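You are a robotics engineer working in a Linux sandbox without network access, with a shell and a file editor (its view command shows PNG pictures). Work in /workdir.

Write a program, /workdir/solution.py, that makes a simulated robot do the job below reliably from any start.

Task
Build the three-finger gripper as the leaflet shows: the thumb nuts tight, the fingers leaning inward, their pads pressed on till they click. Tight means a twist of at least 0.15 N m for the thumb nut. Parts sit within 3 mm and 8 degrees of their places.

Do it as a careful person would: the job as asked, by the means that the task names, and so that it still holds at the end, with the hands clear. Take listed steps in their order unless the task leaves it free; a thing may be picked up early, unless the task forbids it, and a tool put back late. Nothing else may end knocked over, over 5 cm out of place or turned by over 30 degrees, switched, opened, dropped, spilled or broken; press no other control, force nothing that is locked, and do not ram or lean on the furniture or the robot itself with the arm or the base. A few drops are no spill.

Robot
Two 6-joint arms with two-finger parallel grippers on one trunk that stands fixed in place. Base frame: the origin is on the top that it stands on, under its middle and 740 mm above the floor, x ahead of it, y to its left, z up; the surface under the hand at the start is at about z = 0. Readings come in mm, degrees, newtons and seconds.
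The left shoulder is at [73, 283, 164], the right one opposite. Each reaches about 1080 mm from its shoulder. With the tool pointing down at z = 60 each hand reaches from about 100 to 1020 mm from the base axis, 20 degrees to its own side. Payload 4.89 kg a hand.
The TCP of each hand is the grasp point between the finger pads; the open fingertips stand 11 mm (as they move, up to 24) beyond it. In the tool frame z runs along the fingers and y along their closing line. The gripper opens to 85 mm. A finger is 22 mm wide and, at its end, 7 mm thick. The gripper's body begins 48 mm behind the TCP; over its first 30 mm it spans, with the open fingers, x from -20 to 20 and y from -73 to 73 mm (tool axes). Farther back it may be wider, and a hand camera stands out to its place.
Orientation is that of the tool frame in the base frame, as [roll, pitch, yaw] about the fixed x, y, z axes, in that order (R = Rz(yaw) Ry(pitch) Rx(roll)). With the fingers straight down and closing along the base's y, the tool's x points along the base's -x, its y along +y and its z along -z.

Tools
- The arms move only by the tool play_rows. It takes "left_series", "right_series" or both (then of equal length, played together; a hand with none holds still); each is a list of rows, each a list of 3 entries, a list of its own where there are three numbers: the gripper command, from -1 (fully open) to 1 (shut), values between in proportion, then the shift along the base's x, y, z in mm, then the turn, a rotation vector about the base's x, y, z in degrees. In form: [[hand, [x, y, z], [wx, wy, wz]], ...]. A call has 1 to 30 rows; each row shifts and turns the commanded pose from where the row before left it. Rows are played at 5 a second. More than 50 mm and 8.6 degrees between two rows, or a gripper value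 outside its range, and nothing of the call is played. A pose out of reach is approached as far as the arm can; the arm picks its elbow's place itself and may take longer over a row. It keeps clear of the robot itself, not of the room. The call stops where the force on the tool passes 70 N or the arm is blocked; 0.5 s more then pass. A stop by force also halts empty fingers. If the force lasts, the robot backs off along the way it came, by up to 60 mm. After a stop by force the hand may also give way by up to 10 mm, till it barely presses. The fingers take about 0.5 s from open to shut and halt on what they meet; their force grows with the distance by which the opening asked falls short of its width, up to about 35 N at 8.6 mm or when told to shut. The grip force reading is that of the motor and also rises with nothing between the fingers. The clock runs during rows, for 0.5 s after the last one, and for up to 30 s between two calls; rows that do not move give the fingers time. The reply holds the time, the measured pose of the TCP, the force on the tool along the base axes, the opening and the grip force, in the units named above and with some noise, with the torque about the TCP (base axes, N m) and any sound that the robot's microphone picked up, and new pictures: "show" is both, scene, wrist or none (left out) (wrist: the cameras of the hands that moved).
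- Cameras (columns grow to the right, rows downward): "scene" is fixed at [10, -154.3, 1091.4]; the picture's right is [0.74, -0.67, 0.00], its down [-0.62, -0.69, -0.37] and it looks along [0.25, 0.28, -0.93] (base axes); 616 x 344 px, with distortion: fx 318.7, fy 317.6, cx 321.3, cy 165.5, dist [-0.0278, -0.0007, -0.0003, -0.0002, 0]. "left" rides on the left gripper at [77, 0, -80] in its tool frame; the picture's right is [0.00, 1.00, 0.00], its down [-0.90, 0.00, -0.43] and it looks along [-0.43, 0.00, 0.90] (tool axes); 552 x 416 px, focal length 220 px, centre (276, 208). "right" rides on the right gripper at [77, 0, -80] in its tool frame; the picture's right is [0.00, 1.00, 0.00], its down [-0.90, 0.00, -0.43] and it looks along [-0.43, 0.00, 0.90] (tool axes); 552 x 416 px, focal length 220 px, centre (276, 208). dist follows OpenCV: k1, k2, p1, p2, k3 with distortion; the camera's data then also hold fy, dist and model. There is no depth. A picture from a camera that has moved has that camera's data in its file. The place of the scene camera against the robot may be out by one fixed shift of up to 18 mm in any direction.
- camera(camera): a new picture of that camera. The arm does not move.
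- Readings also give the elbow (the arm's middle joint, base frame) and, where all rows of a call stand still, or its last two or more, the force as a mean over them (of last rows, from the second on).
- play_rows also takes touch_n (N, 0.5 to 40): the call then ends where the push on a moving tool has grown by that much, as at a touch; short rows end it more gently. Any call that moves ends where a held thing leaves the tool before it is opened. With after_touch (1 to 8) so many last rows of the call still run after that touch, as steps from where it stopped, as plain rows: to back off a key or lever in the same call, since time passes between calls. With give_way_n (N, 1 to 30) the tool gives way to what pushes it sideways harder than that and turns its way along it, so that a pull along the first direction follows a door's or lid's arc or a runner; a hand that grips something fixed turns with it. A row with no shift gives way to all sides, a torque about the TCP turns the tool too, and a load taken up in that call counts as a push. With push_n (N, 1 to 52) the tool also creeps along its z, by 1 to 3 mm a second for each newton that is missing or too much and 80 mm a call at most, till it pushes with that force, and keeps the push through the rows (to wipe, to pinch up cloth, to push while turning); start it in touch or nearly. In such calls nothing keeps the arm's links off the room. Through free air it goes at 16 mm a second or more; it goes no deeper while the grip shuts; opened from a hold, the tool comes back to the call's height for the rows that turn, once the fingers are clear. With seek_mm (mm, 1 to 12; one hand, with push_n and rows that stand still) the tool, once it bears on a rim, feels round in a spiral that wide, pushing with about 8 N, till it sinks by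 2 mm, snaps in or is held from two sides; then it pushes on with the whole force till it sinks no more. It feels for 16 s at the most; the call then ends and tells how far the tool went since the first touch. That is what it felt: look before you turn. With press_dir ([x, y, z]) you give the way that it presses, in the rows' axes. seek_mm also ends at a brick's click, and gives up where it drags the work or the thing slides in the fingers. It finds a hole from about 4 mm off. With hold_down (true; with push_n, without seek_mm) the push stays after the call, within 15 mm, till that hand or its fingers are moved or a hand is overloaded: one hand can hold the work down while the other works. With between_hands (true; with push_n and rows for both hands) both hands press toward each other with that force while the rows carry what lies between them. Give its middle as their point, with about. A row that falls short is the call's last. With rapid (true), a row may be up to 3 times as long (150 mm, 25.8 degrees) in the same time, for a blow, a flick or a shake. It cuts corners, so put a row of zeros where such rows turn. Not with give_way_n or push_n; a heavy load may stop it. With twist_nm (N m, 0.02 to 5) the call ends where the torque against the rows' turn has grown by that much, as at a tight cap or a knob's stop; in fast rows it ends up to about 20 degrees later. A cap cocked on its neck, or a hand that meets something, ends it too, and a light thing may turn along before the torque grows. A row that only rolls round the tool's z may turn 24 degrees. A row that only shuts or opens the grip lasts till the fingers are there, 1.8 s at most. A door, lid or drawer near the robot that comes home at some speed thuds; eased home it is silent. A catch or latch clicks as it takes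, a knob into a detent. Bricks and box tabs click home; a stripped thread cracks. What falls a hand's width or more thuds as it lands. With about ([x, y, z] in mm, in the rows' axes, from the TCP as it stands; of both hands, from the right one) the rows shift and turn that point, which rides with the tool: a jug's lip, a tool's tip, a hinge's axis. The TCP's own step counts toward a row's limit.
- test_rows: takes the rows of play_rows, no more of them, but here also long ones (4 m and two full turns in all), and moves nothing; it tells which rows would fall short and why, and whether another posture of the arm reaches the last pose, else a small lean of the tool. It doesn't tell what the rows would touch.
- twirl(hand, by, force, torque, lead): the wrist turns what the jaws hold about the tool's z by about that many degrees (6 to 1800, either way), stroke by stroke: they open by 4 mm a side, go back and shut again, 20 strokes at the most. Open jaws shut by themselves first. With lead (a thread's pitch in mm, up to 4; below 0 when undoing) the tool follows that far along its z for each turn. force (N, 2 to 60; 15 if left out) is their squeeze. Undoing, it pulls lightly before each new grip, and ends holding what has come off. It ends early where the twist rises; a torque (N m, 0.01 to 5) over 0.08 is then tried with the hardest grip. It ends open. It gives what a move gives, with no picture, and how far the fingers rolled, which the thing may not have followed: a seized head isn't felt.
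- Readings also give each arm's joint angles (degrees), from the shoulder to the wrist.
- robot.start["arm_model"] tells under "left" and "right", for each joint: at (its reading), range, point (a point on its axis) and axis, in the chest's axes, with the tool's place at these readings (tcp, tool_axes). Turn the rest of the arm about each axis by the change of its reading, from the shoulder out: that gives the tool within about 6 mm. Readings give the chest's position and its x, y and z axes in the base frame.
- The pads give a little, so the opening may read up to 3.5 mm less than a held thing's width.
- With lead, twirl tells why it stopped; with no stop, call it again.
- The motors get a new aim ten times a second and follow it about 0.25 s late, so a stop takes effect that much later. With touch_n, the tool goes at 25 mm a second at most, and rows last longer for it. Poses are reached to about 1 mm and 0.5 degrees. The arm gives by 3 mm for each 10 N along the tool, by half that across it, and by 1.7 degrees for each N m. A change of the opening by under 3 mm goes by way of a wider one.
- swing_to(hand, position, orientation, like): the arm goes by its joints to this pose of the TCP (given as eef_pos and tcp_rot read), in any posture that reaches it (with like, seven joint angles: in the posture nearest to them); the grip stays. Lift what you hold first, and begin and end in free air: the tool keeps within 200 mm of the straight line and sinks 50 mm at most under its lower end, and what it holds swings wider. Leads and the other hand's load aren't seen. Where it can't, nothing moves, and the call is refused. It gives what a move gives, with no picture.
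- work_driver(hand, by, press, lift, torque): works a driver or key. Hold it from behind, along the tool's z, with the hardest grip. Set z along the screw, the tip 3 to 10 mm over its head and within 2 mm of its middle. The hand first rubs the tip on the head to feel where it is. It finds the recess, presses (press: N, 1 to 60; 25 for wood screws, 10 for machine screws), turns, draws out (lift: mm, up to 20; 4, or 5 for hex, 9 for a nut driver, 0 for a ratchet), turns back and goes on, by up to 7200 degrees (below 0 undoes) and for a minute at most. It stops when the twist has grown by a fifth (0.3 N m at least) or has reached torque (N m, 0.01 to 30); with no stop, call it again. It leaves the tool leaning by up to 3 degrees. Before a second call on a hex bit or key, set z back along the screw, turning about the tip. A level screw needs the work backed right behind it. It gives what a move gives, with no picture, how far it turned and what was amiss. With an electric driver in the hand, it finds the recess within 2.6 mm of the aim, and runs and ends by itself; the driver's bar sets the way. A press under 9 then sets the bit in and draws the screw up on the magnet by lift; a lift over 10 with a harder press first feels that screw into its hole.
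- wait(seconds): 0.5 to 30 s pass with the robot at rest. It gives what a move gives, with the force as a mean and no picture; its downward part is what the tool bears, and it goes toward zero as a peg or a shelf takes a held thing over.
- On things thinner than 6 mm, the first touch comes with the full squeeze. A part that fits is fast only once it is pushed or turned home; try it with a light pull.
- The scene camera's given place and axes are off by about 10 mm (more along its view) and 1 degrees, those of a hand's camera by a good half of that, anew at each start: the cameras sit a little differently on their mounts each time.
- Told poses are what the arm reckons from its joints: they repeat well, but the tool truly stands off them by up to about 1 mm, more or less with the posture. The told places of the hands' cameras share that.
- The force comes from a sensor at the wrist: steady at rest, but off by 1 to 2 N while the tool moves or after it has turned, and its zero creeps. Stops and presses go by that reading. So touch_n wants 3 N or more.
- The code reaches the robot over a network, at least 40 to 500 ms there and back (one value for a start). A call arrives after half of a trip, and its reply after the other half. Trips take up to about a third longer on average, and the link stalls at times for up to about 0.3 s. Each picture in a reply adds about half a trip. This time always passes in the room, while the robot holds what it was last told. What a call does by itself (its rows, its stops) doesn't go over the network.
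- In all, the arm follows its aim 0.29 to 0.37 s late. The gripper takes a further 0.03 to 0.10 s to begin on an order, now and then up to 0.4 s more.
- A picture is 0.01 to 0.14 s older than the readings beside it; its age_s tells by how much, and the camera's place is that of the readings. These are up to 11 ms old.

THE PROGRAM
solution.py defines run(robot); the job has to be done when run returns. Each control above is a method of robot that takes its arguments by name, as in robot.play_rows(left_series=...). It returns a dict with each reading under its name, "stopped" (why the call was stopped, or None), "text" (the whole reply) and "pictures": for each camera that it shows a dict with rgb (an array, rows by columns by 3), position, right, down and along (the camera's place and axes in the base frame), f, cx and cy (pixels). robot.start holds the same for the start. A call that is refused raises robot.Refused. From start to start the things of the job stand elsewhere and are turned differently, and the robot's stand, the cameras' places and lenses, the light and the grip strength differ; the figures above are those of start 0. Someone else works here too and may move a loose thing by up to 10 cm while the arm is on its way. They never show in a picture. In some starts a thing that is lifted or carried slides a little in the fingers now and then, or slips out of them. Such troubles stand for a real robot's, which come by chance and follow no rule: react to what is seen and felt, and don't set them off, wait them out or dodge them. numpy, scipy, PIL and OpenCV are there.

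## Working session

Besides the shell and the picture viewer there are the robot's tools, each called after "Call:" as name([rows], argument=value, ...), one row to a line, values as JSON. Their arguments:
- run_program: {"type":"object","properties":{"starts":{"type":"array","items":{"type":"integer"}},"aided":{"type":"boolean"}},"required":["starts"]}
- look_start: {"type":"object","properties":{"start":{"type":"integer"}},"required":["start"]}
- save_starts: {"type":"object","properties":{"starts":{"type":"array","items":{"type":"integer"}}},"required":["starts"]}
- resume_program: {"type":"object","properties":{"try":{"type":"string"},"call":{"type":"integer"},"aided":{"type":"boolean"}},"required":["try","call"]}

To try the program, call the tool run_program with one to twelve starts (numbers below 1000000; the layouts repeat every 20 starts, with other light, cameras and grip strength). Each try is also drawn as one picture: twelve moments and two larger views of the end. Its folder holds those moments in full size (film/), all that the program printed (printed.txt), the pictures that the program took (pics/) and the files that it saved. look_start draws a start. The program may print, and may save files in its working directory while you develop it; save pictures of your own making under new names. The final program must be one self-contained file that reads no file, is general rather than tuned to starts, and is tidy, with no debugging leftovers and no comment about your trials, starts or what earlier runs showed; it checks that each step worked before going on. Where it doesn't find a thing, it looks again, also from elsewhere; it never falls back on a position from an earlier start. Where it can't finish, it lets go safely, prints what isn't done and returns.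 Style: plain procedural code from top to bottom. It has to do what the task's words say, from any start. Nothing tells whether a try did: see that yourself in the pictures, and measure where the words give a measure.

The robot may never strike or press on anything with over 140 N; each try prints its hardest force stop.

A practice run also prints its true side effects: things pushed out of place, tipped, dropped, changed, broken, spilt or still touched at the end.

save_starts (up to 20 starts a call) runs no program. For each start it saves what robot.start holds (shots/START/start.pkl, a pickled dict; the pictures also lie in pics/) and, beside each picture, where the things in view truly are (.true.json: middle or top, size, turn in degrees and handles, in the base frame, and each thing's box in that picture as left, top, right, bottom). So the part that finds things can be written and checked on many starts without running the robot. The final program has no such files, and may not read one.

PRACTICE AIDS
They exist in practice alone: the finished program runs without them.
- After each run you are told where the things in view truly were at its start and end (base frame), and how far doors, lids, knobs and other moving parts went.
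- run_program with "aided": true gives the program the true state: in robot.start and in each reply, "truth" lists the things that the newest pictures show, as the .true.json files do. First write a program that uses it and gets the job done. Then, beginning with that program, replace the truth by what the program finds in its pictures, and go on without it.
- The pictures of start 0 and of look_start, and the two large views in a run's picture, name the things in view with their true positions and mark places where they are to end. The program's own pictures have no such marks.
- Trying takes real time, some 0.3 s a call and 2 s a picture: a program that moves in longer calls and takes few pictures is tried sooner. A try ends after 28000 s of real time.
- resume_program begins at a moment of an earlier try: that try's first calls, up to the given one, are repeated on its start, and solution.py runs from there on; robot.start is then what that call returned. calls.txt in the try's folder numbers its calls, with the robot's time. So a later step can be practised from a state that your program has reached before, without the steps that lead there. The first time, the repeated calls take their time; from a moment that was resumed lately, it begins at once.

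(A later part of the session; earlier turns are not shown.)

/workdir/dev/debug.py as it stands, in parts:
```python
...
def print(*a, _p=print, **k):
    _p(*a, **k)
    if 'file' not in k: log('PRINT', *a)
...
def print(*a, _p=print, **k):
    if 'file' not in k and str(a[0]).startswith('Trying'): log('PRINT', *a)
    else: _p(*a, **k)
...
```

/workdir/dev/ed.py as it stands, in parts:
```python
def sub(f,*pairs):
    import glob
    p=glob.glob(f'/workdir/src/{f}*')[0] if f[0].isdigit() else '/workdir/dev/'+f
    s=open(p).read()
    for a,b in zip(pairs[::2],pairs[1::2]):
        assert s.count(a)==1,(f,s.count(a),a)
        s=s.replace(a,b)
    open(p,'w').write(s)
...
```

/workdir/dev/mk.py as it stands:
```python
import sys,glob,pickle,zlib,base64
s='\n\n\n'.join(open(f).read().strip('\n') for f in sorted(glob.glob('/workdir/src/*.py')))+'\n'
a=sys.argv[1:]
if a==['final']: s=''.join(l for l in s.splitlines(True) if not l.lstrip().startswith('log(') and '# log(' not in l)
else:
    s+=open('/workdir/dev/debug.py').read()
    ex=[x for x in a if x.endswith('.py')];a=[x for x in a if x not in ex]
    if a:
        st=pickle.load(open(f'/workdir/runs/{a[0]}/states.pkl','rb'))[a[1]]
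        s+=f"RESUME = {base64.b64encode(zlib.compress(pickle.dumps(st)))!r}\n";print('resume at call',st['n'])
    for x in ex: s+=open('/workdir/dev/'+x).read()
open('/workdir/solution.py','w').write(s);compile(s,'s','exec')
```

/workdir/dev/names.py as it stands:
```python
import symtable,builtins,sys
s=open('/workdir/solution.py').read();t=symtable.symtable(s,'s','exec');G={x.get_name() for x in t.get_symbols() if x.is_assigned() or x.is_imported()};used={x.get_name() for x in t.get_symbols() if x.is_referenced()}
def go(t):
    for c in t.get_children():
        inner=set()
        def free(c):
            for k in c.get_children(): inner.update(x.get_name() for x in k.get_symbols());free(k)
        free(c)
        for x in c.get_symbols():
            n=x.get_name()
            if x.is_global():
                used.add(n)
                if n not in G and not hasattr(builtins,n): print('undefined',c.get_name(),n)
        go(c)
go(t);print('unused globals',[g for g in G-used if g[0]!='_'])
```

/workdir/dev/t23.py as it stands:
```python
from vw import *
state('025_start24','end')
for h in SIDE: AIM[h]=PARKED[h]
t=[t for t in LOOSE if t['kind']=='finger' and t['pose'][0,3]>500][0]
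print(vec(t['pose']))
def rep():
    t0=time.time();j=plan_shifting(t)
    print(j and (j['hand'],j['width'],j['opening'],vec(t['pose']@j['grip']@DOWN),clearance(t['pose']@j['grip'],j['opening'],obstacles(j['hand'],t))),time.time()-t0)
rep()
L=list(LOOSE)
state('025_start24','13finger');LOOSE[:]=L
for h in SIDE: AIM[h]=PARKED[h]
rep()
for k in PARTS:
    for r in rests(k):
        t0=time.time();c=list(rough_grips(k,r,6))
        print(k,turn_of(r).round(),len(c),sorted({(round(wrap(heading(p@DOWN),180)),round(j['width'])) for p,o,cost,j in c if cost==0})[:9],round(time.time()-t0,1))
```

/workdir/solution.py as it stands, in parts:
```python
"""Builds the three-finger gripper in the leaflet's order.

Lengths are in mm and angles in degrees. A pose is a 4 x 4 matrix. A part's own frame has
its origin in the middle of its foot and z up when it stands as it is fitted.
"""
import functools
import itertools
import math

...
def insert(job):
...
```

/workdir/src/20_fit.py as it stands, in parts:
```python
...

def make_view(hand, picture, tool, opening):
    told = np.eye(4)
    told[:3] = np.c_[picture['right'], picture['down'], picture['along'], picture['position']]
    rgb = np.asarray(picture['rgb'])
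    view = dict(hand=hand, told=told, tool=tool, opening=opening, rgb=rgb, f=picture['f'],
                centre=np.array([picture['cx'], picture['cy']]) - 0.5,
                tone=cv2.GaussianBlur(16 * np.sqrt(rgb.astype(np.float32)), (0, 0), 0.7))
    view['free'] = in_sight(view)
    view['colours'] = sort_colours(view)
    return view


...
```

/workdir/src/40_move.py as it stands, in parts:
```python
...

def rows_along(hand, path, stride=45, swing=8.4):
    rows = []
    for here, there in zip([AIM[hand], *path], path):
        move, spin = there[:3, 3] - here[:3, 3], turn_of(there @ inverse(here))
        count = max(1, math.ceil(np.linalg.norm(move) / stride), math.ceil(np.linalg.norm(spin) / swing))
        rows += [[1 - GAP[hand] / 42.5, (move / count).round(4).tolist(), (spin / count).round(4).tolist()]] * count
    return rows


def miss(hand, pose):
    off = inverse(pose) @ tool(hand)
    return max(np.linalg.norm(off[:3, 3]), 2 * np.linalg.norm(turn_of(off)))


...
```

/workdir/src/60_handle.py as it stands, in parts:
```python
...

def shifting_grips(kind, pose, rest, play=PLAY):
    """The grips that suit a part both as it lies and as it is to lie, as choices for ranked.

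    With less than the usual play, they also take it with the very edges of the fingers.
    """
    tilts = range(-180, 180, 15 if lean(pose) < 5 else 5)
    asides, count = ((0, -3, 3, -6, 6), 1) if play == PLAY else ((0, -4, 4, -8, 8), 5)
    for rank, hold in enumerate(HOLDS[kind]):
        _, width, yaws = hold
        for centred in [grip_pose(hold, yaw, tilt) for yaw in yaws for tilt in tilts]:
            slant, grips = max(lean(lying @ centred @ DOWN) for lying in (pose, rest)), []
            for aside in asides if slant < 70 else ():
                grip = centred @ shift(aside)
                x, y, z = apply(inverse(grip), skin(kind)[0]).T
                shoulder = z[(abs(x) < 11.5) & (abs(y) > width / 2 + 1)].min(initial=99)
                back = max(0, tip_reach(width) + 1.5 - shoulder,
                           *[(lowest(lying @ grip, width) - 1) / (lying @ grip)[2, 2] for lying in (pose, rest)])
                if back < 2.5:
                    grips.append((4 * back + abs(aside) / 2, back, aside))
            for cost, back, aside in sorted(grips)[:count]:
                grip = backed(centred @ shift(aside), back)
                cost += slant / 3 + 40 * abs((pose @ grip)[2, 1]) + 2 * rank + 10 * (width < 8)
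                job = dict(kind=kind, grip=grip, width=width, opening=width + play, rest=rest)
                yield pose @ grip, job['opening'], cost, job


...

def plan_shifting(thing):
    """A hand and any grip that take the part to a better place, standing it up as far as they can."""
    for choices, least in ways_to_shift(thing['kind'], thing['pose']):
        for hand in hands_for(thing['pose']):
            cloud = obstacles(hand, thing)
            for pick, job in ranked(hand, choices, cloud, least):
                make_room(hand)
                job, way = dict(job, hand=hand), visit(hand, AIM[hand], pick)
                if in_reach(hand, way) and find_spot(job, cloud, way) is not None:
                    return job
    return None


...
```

```bash
cd /workdir/dev; python3 st.py 030 | cut -c1-900
```

```text
030_start50|linL P-0|pisL|conL|jawL i-11 s-7 s0|jawL i-11 s-6 s0|jawL !was|jawR i-10 s-5 s0|plaR~|plaL|nutL|nutR h-0.7|nutR~|nutL|finL i-13 s-9 s0|finL i-11 s-7 s0|finL|padR i1|padR i1|padR h0.7 i-8 i-8

030_start51|linL~ !was|linL~|linL i-6 s-6 s2 P-0|pisL|conL~|conL|jawL~|jawL|jawL h0.8|jawL|plaR DROP[310, 5, 178]|plaR p-0.4,-8/0.67 h0.9|nutR h-1.2|nutR|nutL DROP[302, -15, 142]|nutL DROP[413, 58, 104]|nutR~180>90|nutR~90>53|nutR~53>0 !was|nutR~90>53|nutL~53>0|nutR h-1.6|finL~|finR h1.8 (4.8,0.1,-16) !fingers|finR DROP[310, -58, 167]|finL|finR~|finR h-0.7|finL h-0.7|padR h-1.1 i1|padR h1.4|padR p-1.7,-0/0.55 h0.6 i1

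030_start52|linL P-0|pisR|conL h1.1|jawL h0.7|jawL|jawL h0.9|plaR~|plaL p-0.6,-7/0.83 i-7 s-7 s0|nutR|nutR|nutR h-1.2|finL h1.6 i-11 s-8 s0|finR|finL h-0.7|padR|padR h-0.7|padR i1

030_start53|linL~|linR h-1.4 P-0|pisR DROP[514, -129, 154]|pisR h-1.5|conR DROP[360, -171, 142]|conR|jawL DROP[402, -91, 132]|jawR|jawR h-1.7 i-10 s-7 s0|jawR|plaR h-0.8 i-11 s-7 s-6 s3|nutR h-0.8|nutR|nutR h-1.5|finL~|finR h1.4 i-15 s-12 s-5 s-3 i-4 s-3 s-3 i-4 s-3 s-3 i-5 s-3 s-3 i-15 s-10 s-5 s-3 i-3 s-3 s-3 !in|finR h-1.6 i-11 s-6 s0|finR h-2.0 (-1.6,-1.4,-1) !fingers|finR DROP[317, -25, 100]|finR~94>94|finR~94>94|finR~94>94|finR i-11 s-7 s0|finL~94>0|finR h0.8 (-0.6,1.2,-2) !fingers|finR|padR h-1.1 i1|padR h-1.8|padR h-0.8 i-8 i-8

030_start54|linR h-0.8 P-0|pisL|conR|jawR h-0.8 i-11 s-6 s0|jawR h1.3|jawR|plaR p-0.3,-8/0.8 i-11 s-8 s0|nutR~|nutL|nutR~|nutL|nutR|finL i-11 s-6 s0|finL|finL h-1.1|padL h0.8|padR p-1.6,0/0.8 i-7 i-6 i-7 i-8 i-6 i-8 i1|padR~|padL h-1.9 i1

030_start55|linL P-1|pisL|conL|jawL|jawL|jawL|plaR i-12 s-12 s0|nutR~|nutL|nutR|nutL|finL i-12 s-12 s0|finL h-0.6 i-11 s-6 s0|finL~|finL i-13 s-13 s0|padR|padR h0.8|padL i1

030_start56|linL h-0.8 i-1 P-0|pisL|conR|jawL|jawL|jawL h1.4|plaR i-11 s-7 s0|nutR|nutR|nutR|finL h0.8|finL~|finL h-0.9|finL h-0.9|padR i-8 i-8|padR~|padL i-8 i-6 i-7 i1|padR !was|padR h-0.7 i-7 i-7 i-7

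030_start57|linL P-1|pisR|conL|jawR i-13 s-9 s-1|jawL i-11 s-7 s0|jawL h0.8|plaR i1|nutR|nutR|nutL|finL h1.3 (-1.8,-1.5,-11) !fingers|finR !was|finL h-1.5 i-12 s-8 s0|finR~74>0|finR|finL|padR p-1.5,-0/0.68 h1.1 i-8 i-7 i-8 i2|padR i-7 i1|padR

030_start58|linL P0|pisR|conL p1.0,-0/0.49|jawL|jawL !was|jawL i-11 s-9 s0|jawL|plaR h-0.9 i-12 s-12 s1|nutR|nutR|nutR~|nutL|finL h-1.3|finL h-0.7 seat0.52|finL|padR|padR|padR i2

030_start59|linL i-6 s-6 s1 P-0|pisL h1.9|conR h0.6 i-3 s-3 s-3 i-28 s-28 s-3 s-3 s-3 i-3 s-3 s-3 i-4 s-4 s-3 i-3 s-3 s-3 i-28 s-27 s-3 s-3 s-3 !in|conL seat0.48|jawL h-0.9|jawL DROP[228, 169, 158]|jawL~90>90|jawL~90>0|jawR h-2.1|jawL|plaR i-12 s-12 s0|nutR|nutR|nutR h-0.7|finL h-0.7 i-11 s-6 s0|finL~|finL|finL~|finL p-1.4,0/0.43 h0.8|padR~|padL|padL i1|padR
```

```bash
cd /workdir/dev && awk '/====  12finger/,/====  14pad/' ../runs/030_start53/log.txt | grep -E "JOB|test|====|PRINT" | cut -c1-210 | sed -E 's/#[0-9]+ //' | uniq -c | awk '/JOB|====|PRINT/{if(n)print "   ...",n,"tests; last:",l; n=0; print; next}{n+=$1;l=$0}'
```

```text
      1 ====  12finger call 944 wall 1417
      1   JOB finger right True [ 192.   91.   -0.   -0.   -0. -134.] [528.  76. -15.   0.   0.] lean 0 0 w 18 34
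      1 PRINT Trying again: the finger slid in the fingers.
      1   JOB finger right True [ 318.  -23.    0.   -0.   -0. -150.] [473.  57. -11.   0.   0.] lean 0 0 w 18 34
      1 PRINT Trying again: stopped in row 5 (right hand): the held thing left the tool.
   ... 3 tests; last:       1   test right right hand would fall short: row 4, 5, 6, 7 (row 4: the arm would meet the robot's body; short by 6.0 mm and 4.0 degrees; no clear posture reaches the last pose from here
      1   JOB finger right False [319. -40.  10. -59. -90.  84.] [430.  58. -51.   3.  -1.] lean 94 94 w 17.5 33.5
      1   JOB finger right False [ 318.   -5.   10.   -0. -132.  123.] [462.  56.  16.   2.   2.] lean 94 94 w 17.5 33.5
   ... 3 tests; last:       1   test left left hand would fall short: row 9, 10, 11 (row 9: the arm would meet the robot's body; short by 163.0 mm and 0.0 degrees; no clear posture reaches the last pose from here
      1   JOB finger right False [334. -18.  10. -55. -94.  88.] [455.  57. -45.   3.  -0.] lean 94 94 w 17.5 33.5
      1   JOB finger right True [315. 357.   0.   0.   0.  86.] [818.  72.  23.   0.   0.] lean 0 0 w 18 34
      1 ====  13finger call 1093 wall 1604
   ... 5 tests; last:       1   test left left hand would fall short: row 11, 12, 13, 14, 15, 16 (row 11: the arm would meet the other arm; short by 7.0 mm and 5.0 degrees; another posture of the arm reaches the 
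      1   JOB finger left False [ 308.   -6.   10.  -31.  115. -107.] [739. -71. -36.  38.  57.] lean 94 0 w 17.5 33.5
   ... 2 tests; last:       1   test left left hand would fall short: row 2, 3, 4, 5, 6, 7 (row 2: the arm would meet the other arm; short by 9.0 mm and 7.0 degrees; another posture of the arm reaches the last po
      1   JOB finger right True [318. -25.   0.   0.   0. 180.] [472.  57. -40.   0.   0.] lean 0 0 w 18 34
      1 PRINT Trying again: the finger slid in the fingers.
      1   JOB finger right True [ 318.  -23.    0.   -0.   -0. -150.] [473.  57. -11.   0.   0.] lean 0 0 w 18 34
      1 ====  14pad call 1170 wall 1707
```

```bash
cd /workdir/dev && python3 mk.py final && python3 names.py; awk 'length>120{print FNR": "$0}' ../solution.py; grep -n -i -E "truth|open\(|pickle|debug|trial|\bstart [0-9]|[^._a-z]log\(|[^t]vec\(" ../solution.py; grep -n "#" ../solution.py | grep -v -- "-------" | cut -c1-150; cp ../solution.py ../dev/final_v1.py
```

```text
unused globals ['run']
101:# The turns about x or y after which a part can lie or lean other than upright.
215:MOUNT = {}      # per hand: how the camera truly sits against its told place
350:# Per kind: its colour, and the one that shade, gloss or blur may turn that into.
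354:ON_TABLE = (4, 4, 0, 0, 0, 8)               # the slack for fitting a part that lies on the table
355:BERTH = {'housing': 62, 'plate': 36, 'air connection': 22}     # no other part has its middle nearer to theirs
356:POST = 60                                   # the robot's own post stands within this of the base's origin
357:END_FOR_END = shift(z=17.8) @ turn(x=180)   # turns a nut or a pad over
408:    shows_paint = (mirrored > 0.2) | (paint != GREY)    # bare metal may mirror the table
565:LOOSE = []      # the parts that lie about
567:BUILT = [('housing', np.eye(4))]    # all that is put together, with its pose in the housing's frame
568:CONNECTION = np.eye(4)              # the air connection's pose in the housing's frame
572:STRANGE = []    # points on the things that are not of the kit, layer by layer
573:SURVEYED = []   # the views that the table is mapped from
611:    heights[leaflet] = np.minimum(50 + 2 * CELL * leaflet.cumsum(0), 290)[leaflet]     # it leans back
658:DOWN = np.diag([-1.0, 1, -1, 1])    # fingers down, camera towards the robot
659:ARM = 800                           # upper arm and forearm, nearly straight
660:WRIST, WRIST_OFFSET = 242, 133      # the wrist's distance from the TCP and from the arm's plane
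661:HIGH = 370                          # at this height a hand clears all that stands on the table
662:PARKED = {hand: shift(555, 480 * side, HIGH) @ DOWN for hand, side in SIDE.items()}     # upper arm upright
663:NOW = {}        # the robot and its latest readings
664:AIM = {}        # per hand: the commanded pose
665:HEARD = []      # the sounds since it was last cleared
666:GAP = {}        # per hand: the commanded opening
773:    out, down = 100 * unit(slope[[2, 0], 2])    # the link between forearm and wrist
1013:    centres[:, 2] += 2 * ((solid * np.arange(solid.shape[2])).max(2)[x, y] - z).max(0) + 3     # until it rests
1034:        centre = motion @ centre @ turn(y=180 * (kind == 'liner' and lean(centre) > 90))    # its ends are alike
1046:# Per kind: where it can be gripped, as (place, width, yaws of the hand). The first serves to fit it.
1058:PLAY = 16       # by how much the fingers open wider than what they are to grip
1059:STANDOFF = 70   # from how far a grasp is looked at
1060:LOAD = {'plate': 58, 'piston': 45, 'finger': 45}    # the room that the larger parts take in the hand
1061:SHORT = {'liner': 21.5, 'nut': 6}   # these are brought only so near their seats; then they slide or are screwed
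1062:TRIED = []      # the tool poses that have been tried for the step in hand
1380:# How far over its seat a part first meets the others.
1382:BEARER = {'cone': 'piston', 'finger': 'jaw', 'pad': 'finger'}     # these have some play in their own seats
1385:TIGHT = 0.2     # N m
1418:        return False    # any push on the rim would tip it in the fingers
```

```bash
cd /workdir/dev && cat > /tmp/e4.py <<'E'
import sys,re; sys.path.insert(0,'/workdir/dev')
from ed import *
p='/workdir/src/60_handle.py';s=open(p).read()
i=s.index('def shifting_grips');j=s.index('def plan_shifting')
mid=s[i:j].replace('With less than the usual play, they','With less than usual to spare, they')
s=(s[:i]+re.sub(r'\bplay\b','spare',mid)+s[j:]).replace('PLAY = 16       #','SPARE = 16      #').replace('PLAY','SPARE')
open(p,'w').write(s)
p='/workdir/src/40_move.py';s=open(p).read()
i=s.index('def rows_along');j=s.index('def miss')
open(p,'w').write(s[:i]+re.sub(r'\bmove\b','step',s[i:j])+s[j:])
p='/workdir/src/20_fit.py';s=open(p).read()
open(p,'w').write(re.sub(r'\bmiss\b','off',s))
sub('20','def make_view(hand, picture, tool, opening)','def make_view(hand, picture, pose, opening)','tool=tool,','tool=pose,')
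sub('70','TIGHT = 0.2     # N m','TIGHT = 0.2     # N m, with a margin over the 0.15 that is asked')
sub('10','''in the leaflet's order.

''','''in the leaflet's order.

The hands' cameras survey the table, and the shapes of the parts are fitted to the pictures.
Then the liner, piston, cone, jaws, cover plate, thumb nuts, fingers and pads are fetched one
by one, lowered by touch and checked by eye. A part that has been moved or has fallen is looked
for again, and stood up if need be.

''')
E
python3 /tmp/e4.py && python3 mk.py final && python3 names.py; awk 'length>120{print FNR": "$0}' ../solution.py; diff final_v1.py ../solution.py | grep '^>' | cut -c1-135; python3 t23.py | head -3; cp ../solution.py final_v1.py
```

```text
unused globals ['run']
> The hands' cameras survey the table, and the shapes of the parts are fitted to the pictures.
> Then the liner, piston, cone, jaws, cover plate, thumb nuts, fingers and pads are fetched one
> by one, lowered by touch and checked by eye. A part that has been moved or has fallen is looked
> for again, and stood up if need be.
> 
> def make_view(hand, picture, pose, opening):
>     view = dict(hand=hand, told=told, tool=pose, opening=opening, rgb=rgb, f=picture['f'],
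>         off = misses(x)
>         slopes = np.array([misses(x + 1e-3 * np.eye(12)[i]) - off for i in free]).T / 1e-3
>             weight = strength * length / (1 + ((off + slopes @ step) / (0.3 * reach)) ** 2)
>             step = -np.linalg.solve(system, slopes.T @ (weight * off) + x[free] / scale[free] ** 2)
>     close = np.exp(-((off + slopes @ step) / 1.2) ** 2)
>         step, spin = there[:3, 3] - here[:3, 3], turn_of(there @ inverse(here))
>         count = max(1, math.ceil(np.linalg.norm(step) / stride), math.ceil(np.linalg.norm(spin) / swing))
>         rows += [[1 - GAP[hand] / 42.5, (step / count).round(4).tolist(), (spin / count).round(4).tolist()]] * count
> SPARE = 16      # by how much the fingers open wider than what they are to grip
>         for pick, grip in ranked(hand, [(thing['pose'] @ grip, width + SPARE, 0, grip) for grip in grips], cloud):
>                     return dict(hand=hand, kind=kind, grip=grip, width=width, opening=width + SPARE,
> def shifting_grips(kind, pose, rest, spare=SPARE):
>     With less than usual to spare, they also take it with the very edges of the fingers.
>     asides, count = ((0, -3, 3, -6, 6), 1) if spare == SPARE else ((0, -4, 4, -8, 8), 5)
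>                 job = dict(kind=kind, grip=grip, width=width, opening=width + spare, rest=rest)
> def rough_grips(kind, pose, spare):
>         if width + spare < 85 and len(near) + len(far) > 80 and cdist(near, far).min() < 4:
>             job = dict(kind=kind, grip=inverse(pose) @ pick, width=width, opening=width + spare, rest=rest)
>     for spare, least in ((SPARE, 2), (6, 2), (6, -4)):
>             yield list(shifting_grips(kind, pose, rest, spare)), least
>         if spare < SPARE:
>             yield list(rough_grips(kind, pose, spare)), least
> TIGHT = 0.2     # N m, with a margin over the 0.15 that is asked
[550.95  16.37  10.16 -93.75  -7.95   7.41]
('left', 51.5532625084693, 57.5532625084693, array([544.4 ,  40.81,  24.58,   1.75, -19.95,   9.9 ]), np.float64(13.62138386883673)) 2.281522035598755
('left', 53.17299760577321, 59.17299760577321, array([550.52,  42.  ,  25.28,   0.  ,  -0.  ,   5.  ]), np.float64(24.137307879017705)) 2.0015370845794678
```

Call:
run_program(starts=[100,122,144,166,188,211,233,255,278,299], aided=false)

```text
start 100: the program ran to its end; ended at 1388 s after 799 calls; force stops 0; side effects: none; picture: runs/031_start100/film.png
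truly, at the start (base frame, mm): gripper housing middle [265.0, -2.0, 35.0], turned 138.0 degrees; cylinder liner middle [303.0, 157.0, 14.0], turned -131.0 degrees; piston middle [282.0, 289.0, 26.0], turned -153.0 degrees; wedge cone middle [200.0, 358.0, 12.0], turned 100.0 degrees; cover plate middle [301.0, -177.0, 10.0], turned 80.0 degrees; sliding jaw middle [133.0, 138.0, 16.0], turned 176.0 degrees; gripper finger middle [344.0, 255.0, 26.0], turned -86.0 degrees; sliding jaw middle [152.0, 286.0, 16.0], turned 62.0 degrees; gripper finger middle [101.0, 0.0, 26.0], turned 41.0 degrees; sliding jaw middle [374.0, 150.0, 16.0], turned 98.0 degrees; gripper finger middle [77.0, 256.0, 26.0], turned -122.0 degrees; thumb nut middle [418.0, -86.0, 9.0], turned 128.0 degrees; finger pad middle [167.0, -139.0, 10.0], turned -147.0 degrees; thumb nut middle [338.0, -370.0, 9.0], turned -53.0 degrees; finger pad middle [388.0, -278.0, 10.0], turned 141.0 degrees; thumb nut middle [392.0, -219.0, 9.0], turned -122.0 degrees
truly, at the end (base frame, mm): gripper housing middle [265.0, -3.0, 35.0], turned 137.0 degrees; cover plate middle [268.0, -23.0, 62.0], turned 137.0 degrees; sliding jaw middle [285.0, -48.0, 56.0], turned 17.0 degrees; gripper finger middle [238.0, -6.0, 85.0], turned -103.0 degrees; sliding jaw middle [299.0, 10.0, 56.0], turned 137.0 degrees; gripper finger middle [287.0, -51.0, 85.0], turned 17.0 degrees; gripper finger middle [301.0, 13.0, 85.0], turned 137.0 degrees; thumb nut middle [245.0, -47.0, 66.0], turned 155.0 degrees; finger pad middle [294.0, 5.0, 111.0], turned -130.0 degrees; thumb nut middle [318.0, -25.0, 66.0], turned -57.0 degrees; finger pad middle [284.0, -42.0, 111.0], turned 158.0 degrees; thumb nut middle [262.0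, 27.0, 66.0], turned -97.0 degrees; finger pad middle [248.0, -8.0, 111.0], turned -89.0 degrees; parts bin middle [568.0, 470.0, 63.0], turned -90.0 degrees; magnifying glass middle [588.0, -570.0, 9.0], turned -70.0 degrees
Trying again: the jaw is not where it was.

start 122: the program ran to its end; ended at 1412 s after 844 calls; force stops 0; side effects: none; picture: runs/031_start122/film.png
truly, at the start (base frame, mm): gripper housing middle [155.0, -193.0, 35.0], turned 39.0 degrees; cylinder liner middle [207.0, 120.0, 14.0], turned 47.0 degrees; piston middle [552.0, 294.0, 26.0], turned -117.0 degrees; wedge cone middle [300.0, 110.0, 12.0], turned -84.0 degrees; cover plate middle [421.0, -219.0, 10.0], turned -89.0 degrees; sliding jaw middle [268.0, -13.0, 16.0], turned -121.0 degrees; gripper finger middle [194.0, 280.0, 26.0], turned 3.0 degrees; sliding jaw middle [437.0, 130.0, 16.0], turned 108.0 degrees; gripper finger middle [441.0, 17.0, 26.0], turned 6.0 degrees; sliding jaw middle [365.0, 141.0, 16.0], turned 60.0 degrees; gripper finger middle [599.0, 118.0, 26.0], turned 161.0 degrees; thumb nut middle [412.0, -335.0, 9.0], turned -135.0 degrees; finger pad middle [339.0, -224.0, 10.0], turned 15.0 degrees; thumb nut middle [231.0, -419.0, 9.0], turned -119.0 degrees; finger pad middle [463.0, -345.0, 10.0], turned 151.0 degrees; thumb nut middle [317.0, -351.0, 9.0], turned 31.0 degrees
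truly, at the end (base frame, mm): gripper housing middle [212.0, -98.0, 35.0], turned 18.0 degrees; piston middle [196.0, -101.0, 38.0], turned 81.0 degrees; wedge cone middle [196.0, -101.0, 52.0], turned -126.0 degrees; cover plate middle [206.0, -104.0, 62.0], turned -102.0 degrees; sliding jaw middle [161.0, -94.0, 56.0], turned -102.0 degrees; gripper finger middle [158.0, -94.0, 85.0], turned -102.0 degrees; sliding jaw middle [206.0, -134.0, 56.0], turned 18.0 degrees; gripper finger middle [207.0, -138.0, 85.0], turned 19.0 degrees; sliding jaw middle [219.0, -75.0, 56.0], turned 138.0 degrees; gripper finger middle [222.0, -73.0, 85.0], turned 138.0 degrees; thumb nut middle [182.0, -59.0, 66.0], turned -80.0 degrees; finger pad middle [168.0, -96.0, 111.0], turned 63.0 degrees; thumb nut middle [239.0, -110.0, 66.0], turned -96.0 degrees; finger pad middle [204.0, -129.0, 111.0], turned 172.0 degrees; thumb nut middle [166.0, -134.0, 66.0], turned 116.0 degrees; finger pad middle [215.0, -80.0, 111.0], turned 117.0 degrees
Trying again: the nut lies the other way up.
Trying again: the nut lies the other way up.

start 144: the program ran to its end; ended at 1350 s after 777 calls; force stops 0; side effects: none; picture: runs/031_start144/film.png
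truly, at the start (base frame, mm): gripper housing middle [341.0, -107.0, 35.0], turned -97.0 degrees; cylinder liner middle [209.0, 52.0, 14.0], turned -142.0 degrees; piston middle [442.0, 308.0, 26.0], turned -97.0 degrees; wedge cone middle [405.0, 135.0, 12.0], turned -10.0 degrees; cover plate middle [188.0, -76.0, 10.0], turned -82.0 degrees; sliding jaw middle [503.0, 327.0, 16.0], turned -27.0 degrees; gripper finger middle [189.0, 240.0, 26.0], turned 2.0 degrees; sliding jaw middle [260.0, 429.0, 16.0], turned -54.0 degrees; gripper finger middle [497.0, 57.0, 26.0], turned -39.0 degrees; sliding jaw middle [557.0, 200.0, 16.0], turned 24.0 degrees; gripper finger middle [125.0, 52.0, 26.0], turned -92.0 degrees; thumb nut middle [481.0, 105.0, 9.0], turned -175.0 degrees; finger pad middle [149.0, -286.0, 10.0], turned -105.0 degrees; thumb nut middle [222.0, -307.0, 9.0], turned 99.0 degrees; finger pad middle [484.0, -139.0, 10.0], turned 74.0 degrees; thumb nut middle [513.0, -233.0, 9.0], turned 162.0 degrees
truly, at the end (base frame, mm): gripper housing middle [342.0, -107.0, 35.0], turned -97.0 degrees; cover plate middle [357.0, -93.0, 62.0], turned -97.0 degrees; gripper finger middle [309.0, -86.0, 85.0], turned -97.0 degrees; sliding jaw middle [359.0, -124.0, 56.0], turned 23.0 degrees; gripper finger middle [361.0, -126.0, 85.0], turned 23.0 degrees; sliding jaw middle [367.0, -63.0, 56.0], turned 143.0 degrees; gripper finger middle [370.0, -60.0, 85.0], turned 143.0 degrees; thumb nut middle [390.0, -97.0, 66.0], turned -177.0 degrees; finger pad middle [318.0, -87.0, 111.0], turned -23.0 degrees; thumb nut middle [329.0, -51.0, 66.0], turned 128.0 degrees; finger pad middle [364.0, -68.0, 111.0], turned 97.0 degrees; thumb nut middle [319.0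, -126.0, 66.0], turned 160.0 degrees; finger pad middle [357.0, -117.0, 111.0], turned -47.0 degrees; parts bin middle [668.0, 520.0, 63.0], turned -90.0 degrees; magnifying glass middle [688.0, -520.0, 9.0], turned -70.0 degrees

start 166: the program ran to its end; ended at 1200 s after 715 calls; force stops 0; side effects: none; picture: runs/031_start166/film.png
truly, at the start (base frame, mm): gripper housing middle [483.0, -59.0, 35.0], turned 86.0 degrees; cylinder liner middle [224.0, -120.0, 14.0], turned 95.0 degrees; piston middle [530.0, 133.0, 26.0], turned -159.0 degrees; wedge cone middle [245.0, 53.0, 12.0], turned 96.0 degrees; cover plate middle [459.0, -331.0, 10.0], turned -74.0 degrees; sliding jaw middle [434.0, 48.0, 16.0], turned -65.0 degrees; gripper finger middle [370.0, 0.0, 26.0], turned 40.0 degrees; sliding jaw middle [438.0, 152.0, 16.0], turned -1.0 degrees; gripper finger middle [568.0, 222.0, 26.0], turned 102.0 degrees; sliding jaw middle [243.0, 157.0, 16.0], turned 114.0 degrees; gripper finger middle [448.0, 223.0, 26.0], turned -63.0 degrees; thumb nut middle [415.0, -524.0, 9.0], turned -29.0 degrees; finger pad middle [284.0, -124.0, 10.0], turned -74.0 degrees; thumb nut middle [230.0, -228.0, 9.0], turned 152.0 degrees; finger pad middle [356.0, -290.0, 10.0], turned 142.0 degrees; thumb nut middle [373.0, -76.0, 9.0], turned 149.0 degrees
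truly, at the end (base frame, mm): gripper housing middle [482.0, -58.0, 35.0], turned 81.0 degrees; piston middle [478.0, -74.0, 38.0], turned -168.0 degrees; wedge cone middle [478.0, -74.0, 52.0], turned 57.0 degrees; cover plate middle [485.0, -66.0, 62.0], turned -39.0 degrees; sliding jaw middle [455.0, -101.0, 56.0], turned -39.0 degrees; gripper finger middle [515.0, -80.0, 85.0], turned 81.0 degrees; sliding jaw middle [512.0, -79.0, 56.0], turned 81.0 degrees; gripper finger middle [454.0, -103.0, 85.0], turned -39.0 degrees; gripper finger middle [464.0, -39.0, 85.0], turned -159.0 degrees; thumb nut middle [505.0, -40.0, 66.0], turned 1.0 degrees; finger pad middle [505.0, -78.0, 111.0], turned -113.0 degrees; thumb nut middle [494.0, -115.0, 66.0], turned 173.0 degrees; finger pad middle [460.0, -96.0, 111.0], turned -167.0 degrees; thumb nut middle [434.0, -67.0, 66.0], turned 172.0 degrees; finger pad middle [468.0, -48.0, 111.0], turned 0.0 degrees; parts bin middle [668.0, 420.0, 63.0], turned -90.0 degrees
Trying again: stopped in row 16 (left hand): the held thing left the tool.

start 188: the program ran to its end; ended at 1378 s after 757 calls; force stops 0; side effects: none; picture: runs/031_start188/film.png
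truly, at the start (base frame, mm): gripper housing middle [397.0, -52.0, 35.0], turned -154.0 degrees; cylinder liner middle [192.0, 167.0, 14.0], turned -151.0 degrees; piston middle [206.0, 34.0, 26.0], turned 11.0 degrees; wedge cone middle [186.0, -106.0, 12.0], turned 175.0 degrees; cover plate middle [495.0, -431.0, 10.0], turned 162.0 degrees; gripper finger middle [318.0, 237.0, 26.0], turned 99.0 degrees; sliding jaw middle [337.0, 125.0, 16.0], turned -113.0 degrees; gripper finger middle [403.0, 169.0, 26.0], turned 4.0 degrees; sliding jaw middle [517.0, 360.0, 16.0], turned -40.0 degrees; gripper finger middle [263.0, 170.0, 26.0], turned -81.0 degrees; thumb nut middle [282.0, -219.0, 9.0], turned 84.0 degrees; finger pad middle [528.0, -57.0, 10.0], turned -160.0 degrees; thumb nut middle [373.0, -191.0, 9.0], turned 149.0 degrees; finger pad middle [557.0, -200.0, 10.0], turned 172.0 degrees; thumb nut middle [169.0, -207.0, 9.0], turned -22.0 degrees; finger pad middle [608.0, -212.0, 10.0], turned -2.0 degrees
truly, at the end (base frame, mm): gripper housing middle [395.0, -50.0, 35.0], turned -154.0 degrees; piston middle [411.0, -46.0, 38.0], turned 37.0 degrees; wedge cone middle [411.0, -46.0, 52.0], turned -159.0 degrees; cover plate middle [415.0, -55.0, 62.0], turned -154.0 degrees; sliding jaw middle [396.0, -14.0, 56.0], turned -154.0 degrees; gripper finger middle [449.0, -48.0, 85.0], turned 86.0 degrees; sliding jaw middle [446.0, -47.0, 56.0], turned 86.0 degrees; gripper finger middle [390.0, -77.0, 85.0], turned -34.0 degrees; sliding jaw middle [391.0, -74.0, 56.0], turned -34.0 degrees; gripper finger middle [394.0, -11.0, 85.0], turned -154.0 degrees; thumb nut middle [367.0, -42.0, 66.0], turned 59.0 degrees; finger pad middle [395.0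, -69.0, 111.0], turned -78.0 degrees; thumb nut middle [430.0, -85.0, 66.0], turned -175.0 degrees; finger pad middle [399.0, -20.0, 111.0], turned 169.0 degrees; thumb nut middle [435.0, -9.0, 66.0], turned 76.0 degrees; finger pad middle [439.0, -47.0, 111.0], turned -97.0 degrees

start 211: the program ran to its end; ended at 1346 s after 745 calls; force stops 0; side effects: none; picture: runs/031_start211/film.png
truly, at the start (base frame, mm): gripper housing middle [257.0, 26.0, 35.0], turned 111.0 degrees; cylinder liner middle [242.0, 367.0, 14.0], turned 131.0 degrees; piston middle [435.0, 195.0, 26.0], turned 49.0 degrees; cover plate middle [473.0, -41.0, 10.0], turned -150.0 degrees; sliding jaw middle [328.0, 209.0, 16.0], turned -157.0 degrees; gripper finger middle [355.0, 269.0, 26.0], turned 16.0 degrees; sliding jaw middle [293.0, 485.0, 16.0], turned -128.0 degrees; gripper finger middle [320.0, 351.0, 26.0], turned 123.0 degrees; sliding jaw middle [512.0, 309.0, 16.0], turned -144.0 degrees; gripper finger middle [177.0, 217.0, 26.0], turned 14.0 degrees; thumb nut middle [514.0, 172.0, 9.0], turned 84.0 degrees; finger pad middle [423.0, -130.0, 10.0], turned 154.0 degrees; thumb nut middle [267.0, -240.0, 9.0], turned -157.0 degrees; finger pad middle [329.0, -221.0, 10.0], turned 88.0 degrees; thumb nut middle [366.0, -56.0, 9.0], turned -91.0 degrees; finger pad middle [370.0, -13.0, 10.0], turned 156.0 degrees
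truly, at the end (base frame, mm): gripper housing middle [255.0, 25.0, 35.0], turned 111.0 degrees; piston middle [259.0, 8.0, 38.0], turned 10.0 degrees; wedge cone middle [259.0, 8.0, 52.0], turned -98.0 degrees; cover plate middle [268.0, 2.0, 62.0], turned -129.0 degrees; sliding jaw middle [292.0, 21.0, 56.0], turned 111.0 degrees; gripper finger middle [253.0, -28.0, 85.0], turned -9.0 degrees; gripper finger middle [295.0, 22.0, 85.0], turned 111.0 degrees; gripper finger middle [229.0, 33.0, 85.0], turned -129.0 degrees; thumb nut middle [294.0, -19.0, 66.0], turned 24.0 degrees; finger pad middle [285.0, 19.0, 111.0], turned 144.0 degrees; thumb nut middle [266.0, 52.0, 66.0], turned -126.0 degrees; finger pad middle [255.0, -19.0, 111.0], turned 168.0 degrees; thumb nut middle [218.0, -7.0, 66.0], turned -180.0 degrees; finger pad middle [236.0, 27.0, 111.0], turned 57.0 degrees; parts bin middle [668.0, 570.0, 63.0], turned -90.0 degrees; magnifying glass middle [688.0, -470.0, 9.0], turned -70.0 degrees

start 233: the program ran to its end; ended at 1912 s after 1147 calls; force stops 0; side effects: none; picture: runs/031_start233/film.png
truly, at the start (base frame, mm): gripper housing middle [203.0, -355.0, 35.0], turned 174.0 degrees; cylinder liner middle [248.0, 299.0, 14.0], turned 151.0 degrees; piston middle [471.0, 88.0, 26.0], turned -149.0 degrees; wedge cone middle [179.0, 12.0, 12.0], turned -170.0 degrees; cover plate middle [409.0, -260.0, 10.0], turned -11.0 degrees; sliding jaw middle [384.0, 174.0, 16.0], turned 107.0 degrees; gripper finger middle [318.0, 363.0, 26.0], turned -10.0 degrees; sliding jaw middle [306.0, -2.0, 16.0], turned 111.0 degrees; gripper finger middle [190.0, 89.0, 26.0], turned 135.0 degrees; sliding jaw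 middle [360.0, 96.0, 16.0], turned -176.0 degrees; gripper finger middle [401.0, 445.0, 26.0], turned 28.0 degrees; thumb nut middle [474.0, -407.0, 9.0], turned 25.0 degrees; finger pad middle [397.0, 13.0, 10.0], turned 180.0 degrees; thumb nut middle [410.0, 96.0, 9.0], turned -127.0 degrees; finger pad middle [460.0, -124.0, 10.0], turned -123.0 degrees; thumb nut middle [110.0, -169.0, 9.0], turned 81.0 degrees
truly, at the end (base frame, mm): gripper housing middle [368.0, -437.0, 35.0], turned 168.0 degrees; piston middle [383.0, -441.0, 38.0], turned 138.0 degrees; wedge cone middle [383.0, -441.0, 52.0], turned 154.0 degrees; cover plate middle [393.0, -439.0, 62.0], turned -72.0 degrees; gripper finger middle [348.0, -454.0, 85.0], turned -72.0 degrees; gripper finger middle [412.0, -466.0, 85.0], turned 48.0 degrees; gripper finger middle [391.0, -404.0, 85.0], turned 169.0 degrees; thumb nut middle [425.0, -428.0, 66.0], turned -79.0 degrees; finger pad middle [390.0, -413.0, 111.0], turned 143.0 degrees; thumb nut middle [350.0, -413.0, 66.0], turned -135.0 degrees; finger pad middle [405.0, -460.0, 111.0], turned 167.0 degrees; thumb nut middle [375.0, -485.0, 66.0], turned -12.0 degrees; finger pad middle [357.0, -451.0, 111.0], turned -117.0 degrees; parts bin middle [668.0, 520.0, 63.0], turned -90.0 degrees; magnifying glass middle [688.0, -520.0, 9.0], turned -70.0 degrees
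Trying again: the jaw slid in the fingers.
Trying again: stopped in row 16 (right hand): the held thing left the tool.
Trying again: stopped in row 18 (right hand): the held thing left the tool.
Trying again: stopped in row 4 (right hand): the held thing left the tool.
Trying again: the finger slid in the fingers.
Trying again: stopped in row 1 (right hand): the held thing left the tool.

start 255: the program ran to its end; ended at 1208 s after 782 calls; force stops 0; side effects: none; picture: runs/031_start255/film.png
truly, at the start (base frame, mm): gripper housing middle [303.0, -85.0, 35.0], turned 19.0 degrees; cylinder liner middle [255.0, 186.0, 14.0], turned 101.0 degrees; piston middle [314.0, 37.0, 26.0], turned 167.0 degrees; wedge cone middle [514.0, 366.0, 12.0], turned 10.0 degrees; cover plate middle [386.0, -256.0, 10.0], turned -174.0 degrees; sliding jaw middle [397.0, 102.0, 16.0], turned -133.0 degrees; gripper finger middle [404.0, 268.0, 26.0], turned 121.0 degrees; sliding jaw middle [372.0, 32.0, 16.0], turned 104.0 degrees; gripper finger middle [146.0, 219.0, 26.0], turned 152.0 degrees; sliding jaw middle [454.0, 146.0, 16.0], turned -111.0 degrees; gripper finger middle [174.0, 102.0, 26.0], turned 173.0 degrees; thumb nut middle [246.0, -304.0, 9.0], turned 146.0 degrees; finger pad middle [247.0, -215.0, 10.0], turned 77.0 degrees; thumb nut middle [478.0, -68.0, 9.0], turned -151.0 degrees; finger pad middle [514.0, 47.0, 10.0], turned 47.0 degrees; thumb nut middle [453.0, 15.0, 9.0], turned 116.0 degrees
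truly, at the end (base frame, mm): gripper housing middle [302.0, -84.0, 35.0], turned 18.0 degrees; wedge cone middle [286.0, -88.0, 52.0], turned -62.0 degrees; cover plate middle [296.0, -89.0, 62.0], turned -102.0 degrees; sliding jaw middle [309.0, -61.0, 56.0], turned 138.0 degrees; gripper finger middle [249.0, -80.0, 85.0], turned -102.0 degrees; gripper finger middle [312.0, -59.0, 85.0], turned 138.0 degrees; sliding jaw middle [297.0, -121.0, 56.0], turned 18.0 degrees; gripper finger middle [298.0, -125.0, 85.0], turned 18.0 degrees; thumb nut middle [330.0, -96.0, 66.0], turned 172.0 degrees; finger pad middle [295.0, -117.0, 111.0], turned 66.0 degrees; thumb nut middle [257.0, -120.0, 66.0], turned -123.0 degrees; finger pad middle [259.0, -82.0, 111.0], turned 34.0 degrees; thumb nut middle [273.0, -46.0, 66.0], turned 56.0 degrees; finger pad middle [305.0, -66.0, 111.0], turned -143.0 degrees; parts bin middle [668.0, 520.0, 63.0], turned -90.0 degrees; magnifying glass middle [688.0, -520.0, 9.0], turned -70.0 degrees
Trying again: the jaw is not where it was.

start 278: the program ran to its end; ended at 1352 s after 810 calls; force stops 0; side effects: none; picture: runs/031_start278/film.png
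truly, at the start (base frame, mm): gripper housing middle [96.0, -149.0, 35.0], turned 3.0 degrees; cylinder liner middle [252.0, 1.0, 14.0], turned 171.0 degrees; piston middle [426.0, -14.0, 26.0], turned -27.0 degrees; wedge cone middle [211.0, 150.0, 12.0], turned 87.0 degrees; cover plate middle [439.0, -387.0, 10.0], turned 69.0 degrees; sliding jaw middle [346.0, 82.0, 16.0], turned 135.0 degrees; gripper finger middle [447.0, 146.0, 26.0], turned 26.0 degrees; sliding jaw middle [362.0, 268.0, 16.0], turned 83.0 degrees; gripper finger middle [423.0, 255.0, 26.0], turned 30.0 degrees; sliding jaw middle [501.0, 124.0, 16.0], turned 109.0 degrees; gripper finger middle [244.0, 203.0, 26.0], turned -58.0 degrees; thumb nut middle [480.0, -272.0, 9.0], turned 17.0 degrees; finger pad middle [337.0, -165.0, 10.0], turned -17.0 degrees; thumb nut middle [168.0, -274.0, 9.0], turned -76.0 degrees; finger pad middle [212.0, -195.0, 10.0], turned -164.0 degrees; thumb nut middle [288.0, -123.0, 9.0], turned 156.0 degrees
truly, at the end (base frame, mm): gripper housing middle [194.0, -91.0, 35.0], turned -6.0 degrees; piston middle [178.0, -88.0, 38.0], turned 0.0 degrees; wedge cone middle [179.0, -88.0, 52.0], turned 81.0 degrees; cover plate middle [169.0, -91.0, 61.0], turned 114.0 degrees; gripper finger middle [175.0, -125.0, 85.0], turned -6.0 degrees; gripper finger middle [213.0, -72.0, 85.0], turned 114.0 degrees; sliding jaw middle [210.0, -73.0, 56.0], turned 114.0 degrees; gripper finger middle [147.0, -64.0, 85.0], turned -126.0 degrees; thumb nut middle [183.0, -43.0, 66.0], turned 44.0 degrees; finger pad middle [176.0, -115.0, 111.0], turned 37.0 degrees; thumb nut middle [138.0, -105.0, 66.0], turned 128.0 degrees; finger pad middle [204.0, -76.0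, 111.0], turned 130.0 degrees; thumb nut middle [214.0, -113.0, 66.0], turned 90.0 degrees; finger pad middle [154.0, -70.0, 111.0], turned -149.0 degrees; parts bin middle [618.0, 470.0, 63.0], turned -90.0 degrees; magnifying glass middle [638.0, -570.0, 9.0], turned -70.0 degrees
Trying again: the piston is not where it was.

start 299: the program ran to its end; ended at 1419 s after 789 calls; force stops 0; side effects: none; picture: runs/031_start299/film.png
truly, at the start (base frame, mm): gripper housing middle [219.0, -54.0, 35.0], turned 44.0 degrees; cylinder liner middle [187.0, 84.0, 14.0], turned 12.0 degrees; piston middle [542.0, 343.0, 26.0], turned -160.0 degrees; wedge cone middle [354.0, -9.0, 12.0], turned 108.0 degrees; cover plate middle [617.0, -307.0, 10.0], turned -104.0 degrees; sliding jaw middle [480.0, 358.0, 16.0], turned -105.0 degrees; gripper finger middle [462.0, 272.0, 26.0], turned 124.0 degrees; sliding jaw middle [443.0, 17.0, 16.0], turned -60.0 degrees; gripper finger middle [289.0, 172.0, 26.0], turned -50.0 degrees; sliding jaw middle [213.0, 224.0, 16.0], turned 127.0 degrees; gripper finger middle [257.0, 286.0, 26.0], turned -57.0 degrees; thumb nut middle [468.0, -42.0, 9.0], turned 3.0 degrees; finger pad middle [281.0, -311.0, 10.0], turned -47.0 degrees; thumb nut middle [460.0, -341.0, 9.0], turned -129.0 degrees; finger pad middle [261.0, -437.0, 10.0], turned -179.0 degrees; thumb nut middle [249.0, -178.0, 9.0], turned -99.0 degrees
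truly, at the end (base frame, mm): gripper housing middle [219.0, -52.0, 35.0], turned 43.0 degrees; piston middle [206.0, -61.0, 38.0], turned 93.0 degrees; wedge cone middle [207.0, -61.0, 52.0], turned 90.0 degrees; cover plate middle [217.0, -59.0, 62.0], turned -77.0 degrees; gripper finger middle [232.0, -89.0, 85.0], turned 43.0 degrees; gripper finger middle [217.0, -25.0, 85.0], turned 163.0 degrees; sliding jaw middle [230.0, -87.0, 56.0], turned 43.0 degrees; gripper finger middle [168.0, -70.0, 85.0], turned -77.0 degrees; thumb nut middle [249.0, -51.0, 66.0], turned -10.0 degrees; finger pad middle [215.0, -35.0, 111.0], turned 55.0 degrees; thumb nut middle [176.0, -29.0, 66.0], turned -174.0 degrees; finger pad middle [225.0, -81.0, 111.0], turned -165.0 degrees; thumb nut middle [193.0, -103.0, 66.0], turned -56.0 degrees; finger pad middle [177.0, -68.0, 111.0], turned 49.0 degrees; parts bin middle [668.0, 470.0, 63.0], turned -90.0 degrees; magnifying glass middle [688.0, -570.0, 9.0], turned -70.0 degrees
Trying again: the liner slid in the fingers.
```

```bash
cd /workdir; for d in runs/031*; do echo "$d"; sed -E 's/Trying again: //; s/stopped in row [0-9]+ //' $d/printed.txt | cut -c1-120; done
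```

```text
runs/031_start100
the jaw is not where it was.
runs/031_start122
the nut lies the other way up.
the nut lies the other way up.
runs/031_start144
runs/031_start166
(left hand): the held thing left the tool.
runs/031_start188
runs/031_start211
runs/031_start233
the jaw slid in the fingers.
(right hand): the held thing left the tool.
(right hand): the held thing left the tool.
(right hand): the held thing left the tool.
the finger slid in the fingers.
(right hand): the held thing left the tool.
runs/031_start255
the jaw is not where it was.
runs/031_start278
the piston is not where it was.
runs/031_start299
the liner slid in the fingers.
```

```bash
cd /workdir && python3 - <<'E'
import numpy as np
# nuts, fingers, pads at the end (true x, y)
D={100:([(245,-47),(318,-25),(262,27)],[(238,-6),(287,-51),(301,13)],[(294,5),(284,-42),(248,-8)]),
122:([(182,-59),(239,-110),(166,-134)],[(158,-94),(207,-138),(222,-73)],[(168,-96),(204,-129),(215,-80)]),
144:([(390,-97),(329,-51),(319,-126)],[(309,-86),(361,-126),(370,-60)],[(318,-87),(364,-68),(357,-117)]),
166:([(505,-40),(494,-115),(434,-67)],[(515,-80),(454,-103),(464,-39)],[(505,-78),(460,-96),(468,-48)]),
188:([(367,-42),(430,-85),(435,-9)],[(449,-48),(390,-77),(394,-11)],[(395,-69),(399,-20),(439,-47)]),
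211:([(294,-19),(266,52),(218,-7)],[(253,-28),(295,22),(229,33)],[(285,19),(255,-19),(236,27)]),
233:([(425,-428),(350,-413),(375,-485)],[(348,-454),(412,-466),(391,-404)],[(390,-413),(405,-460),(357,-451)]),
255:([(330,-96),(257,-120),(273,-46)],[(249,-80),(312,-59),(298,-125)],[(295,-117),(259,-82),(305,-66)]),
278:([(183,-43),(138,-105),(214,-113)],[(175,-125),(213,-72),(147,-64)],[(176,-115),(204,-76),(154,-70)]),
299:([(249,-51),(176,-29),(193,-103)],[(232,-89),(217,-25),(168,-70)],[(215,-35),(225,-81),(177,-68)])}
for s,g in D.items():
    n,f,p=[np.array(x)@[1,1j] for x in g];c=n.mean();a=np.angle(((n-c)**3).sum())/3
    slots=np.exp(1j*(a+np.radians([60,180,300])))
    print(s,'finger',[round(float(abs(q-c-38.5*slots).min()),1) for q in f],'pad',[round(float(abs(q-c-30*slots).min()),1) for q in p])
E
```

```text
100 finger [0.6, 1.1, 0.3] pad [2.4, 1.7, 2.2]
122 finger [0.9, 0.8, 0.9] pad [2.1, 1.1, 1.5]
144 finger [1.2, 0.9, 1.0] pad [1.8, 0.5, 2.1]
166 finger [0.7, 1.1, 0.9] pad [2.4, 1.8, 2.3]
188 finger [0.1, 0.9, 0.3] pad [1.6, 2.2, 1.7]
211 finger [1.4, 0.6, 0.4] pad [2.4, 2.0, 0.5]
233 finger [1.2, 1.4, 0.3] pad [1.0, 2.0, 2.2]
255 finger [0.5, 0.5, 1.3] pad [1.6, 1.9, 1.9]
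278 finger [0.8, 0.8, 0.4] pad [2.0, 2.1, 0.7]
299 finger [0.3, 0.9, 0.6] pad [2.7, 2.4, 0.3]
```

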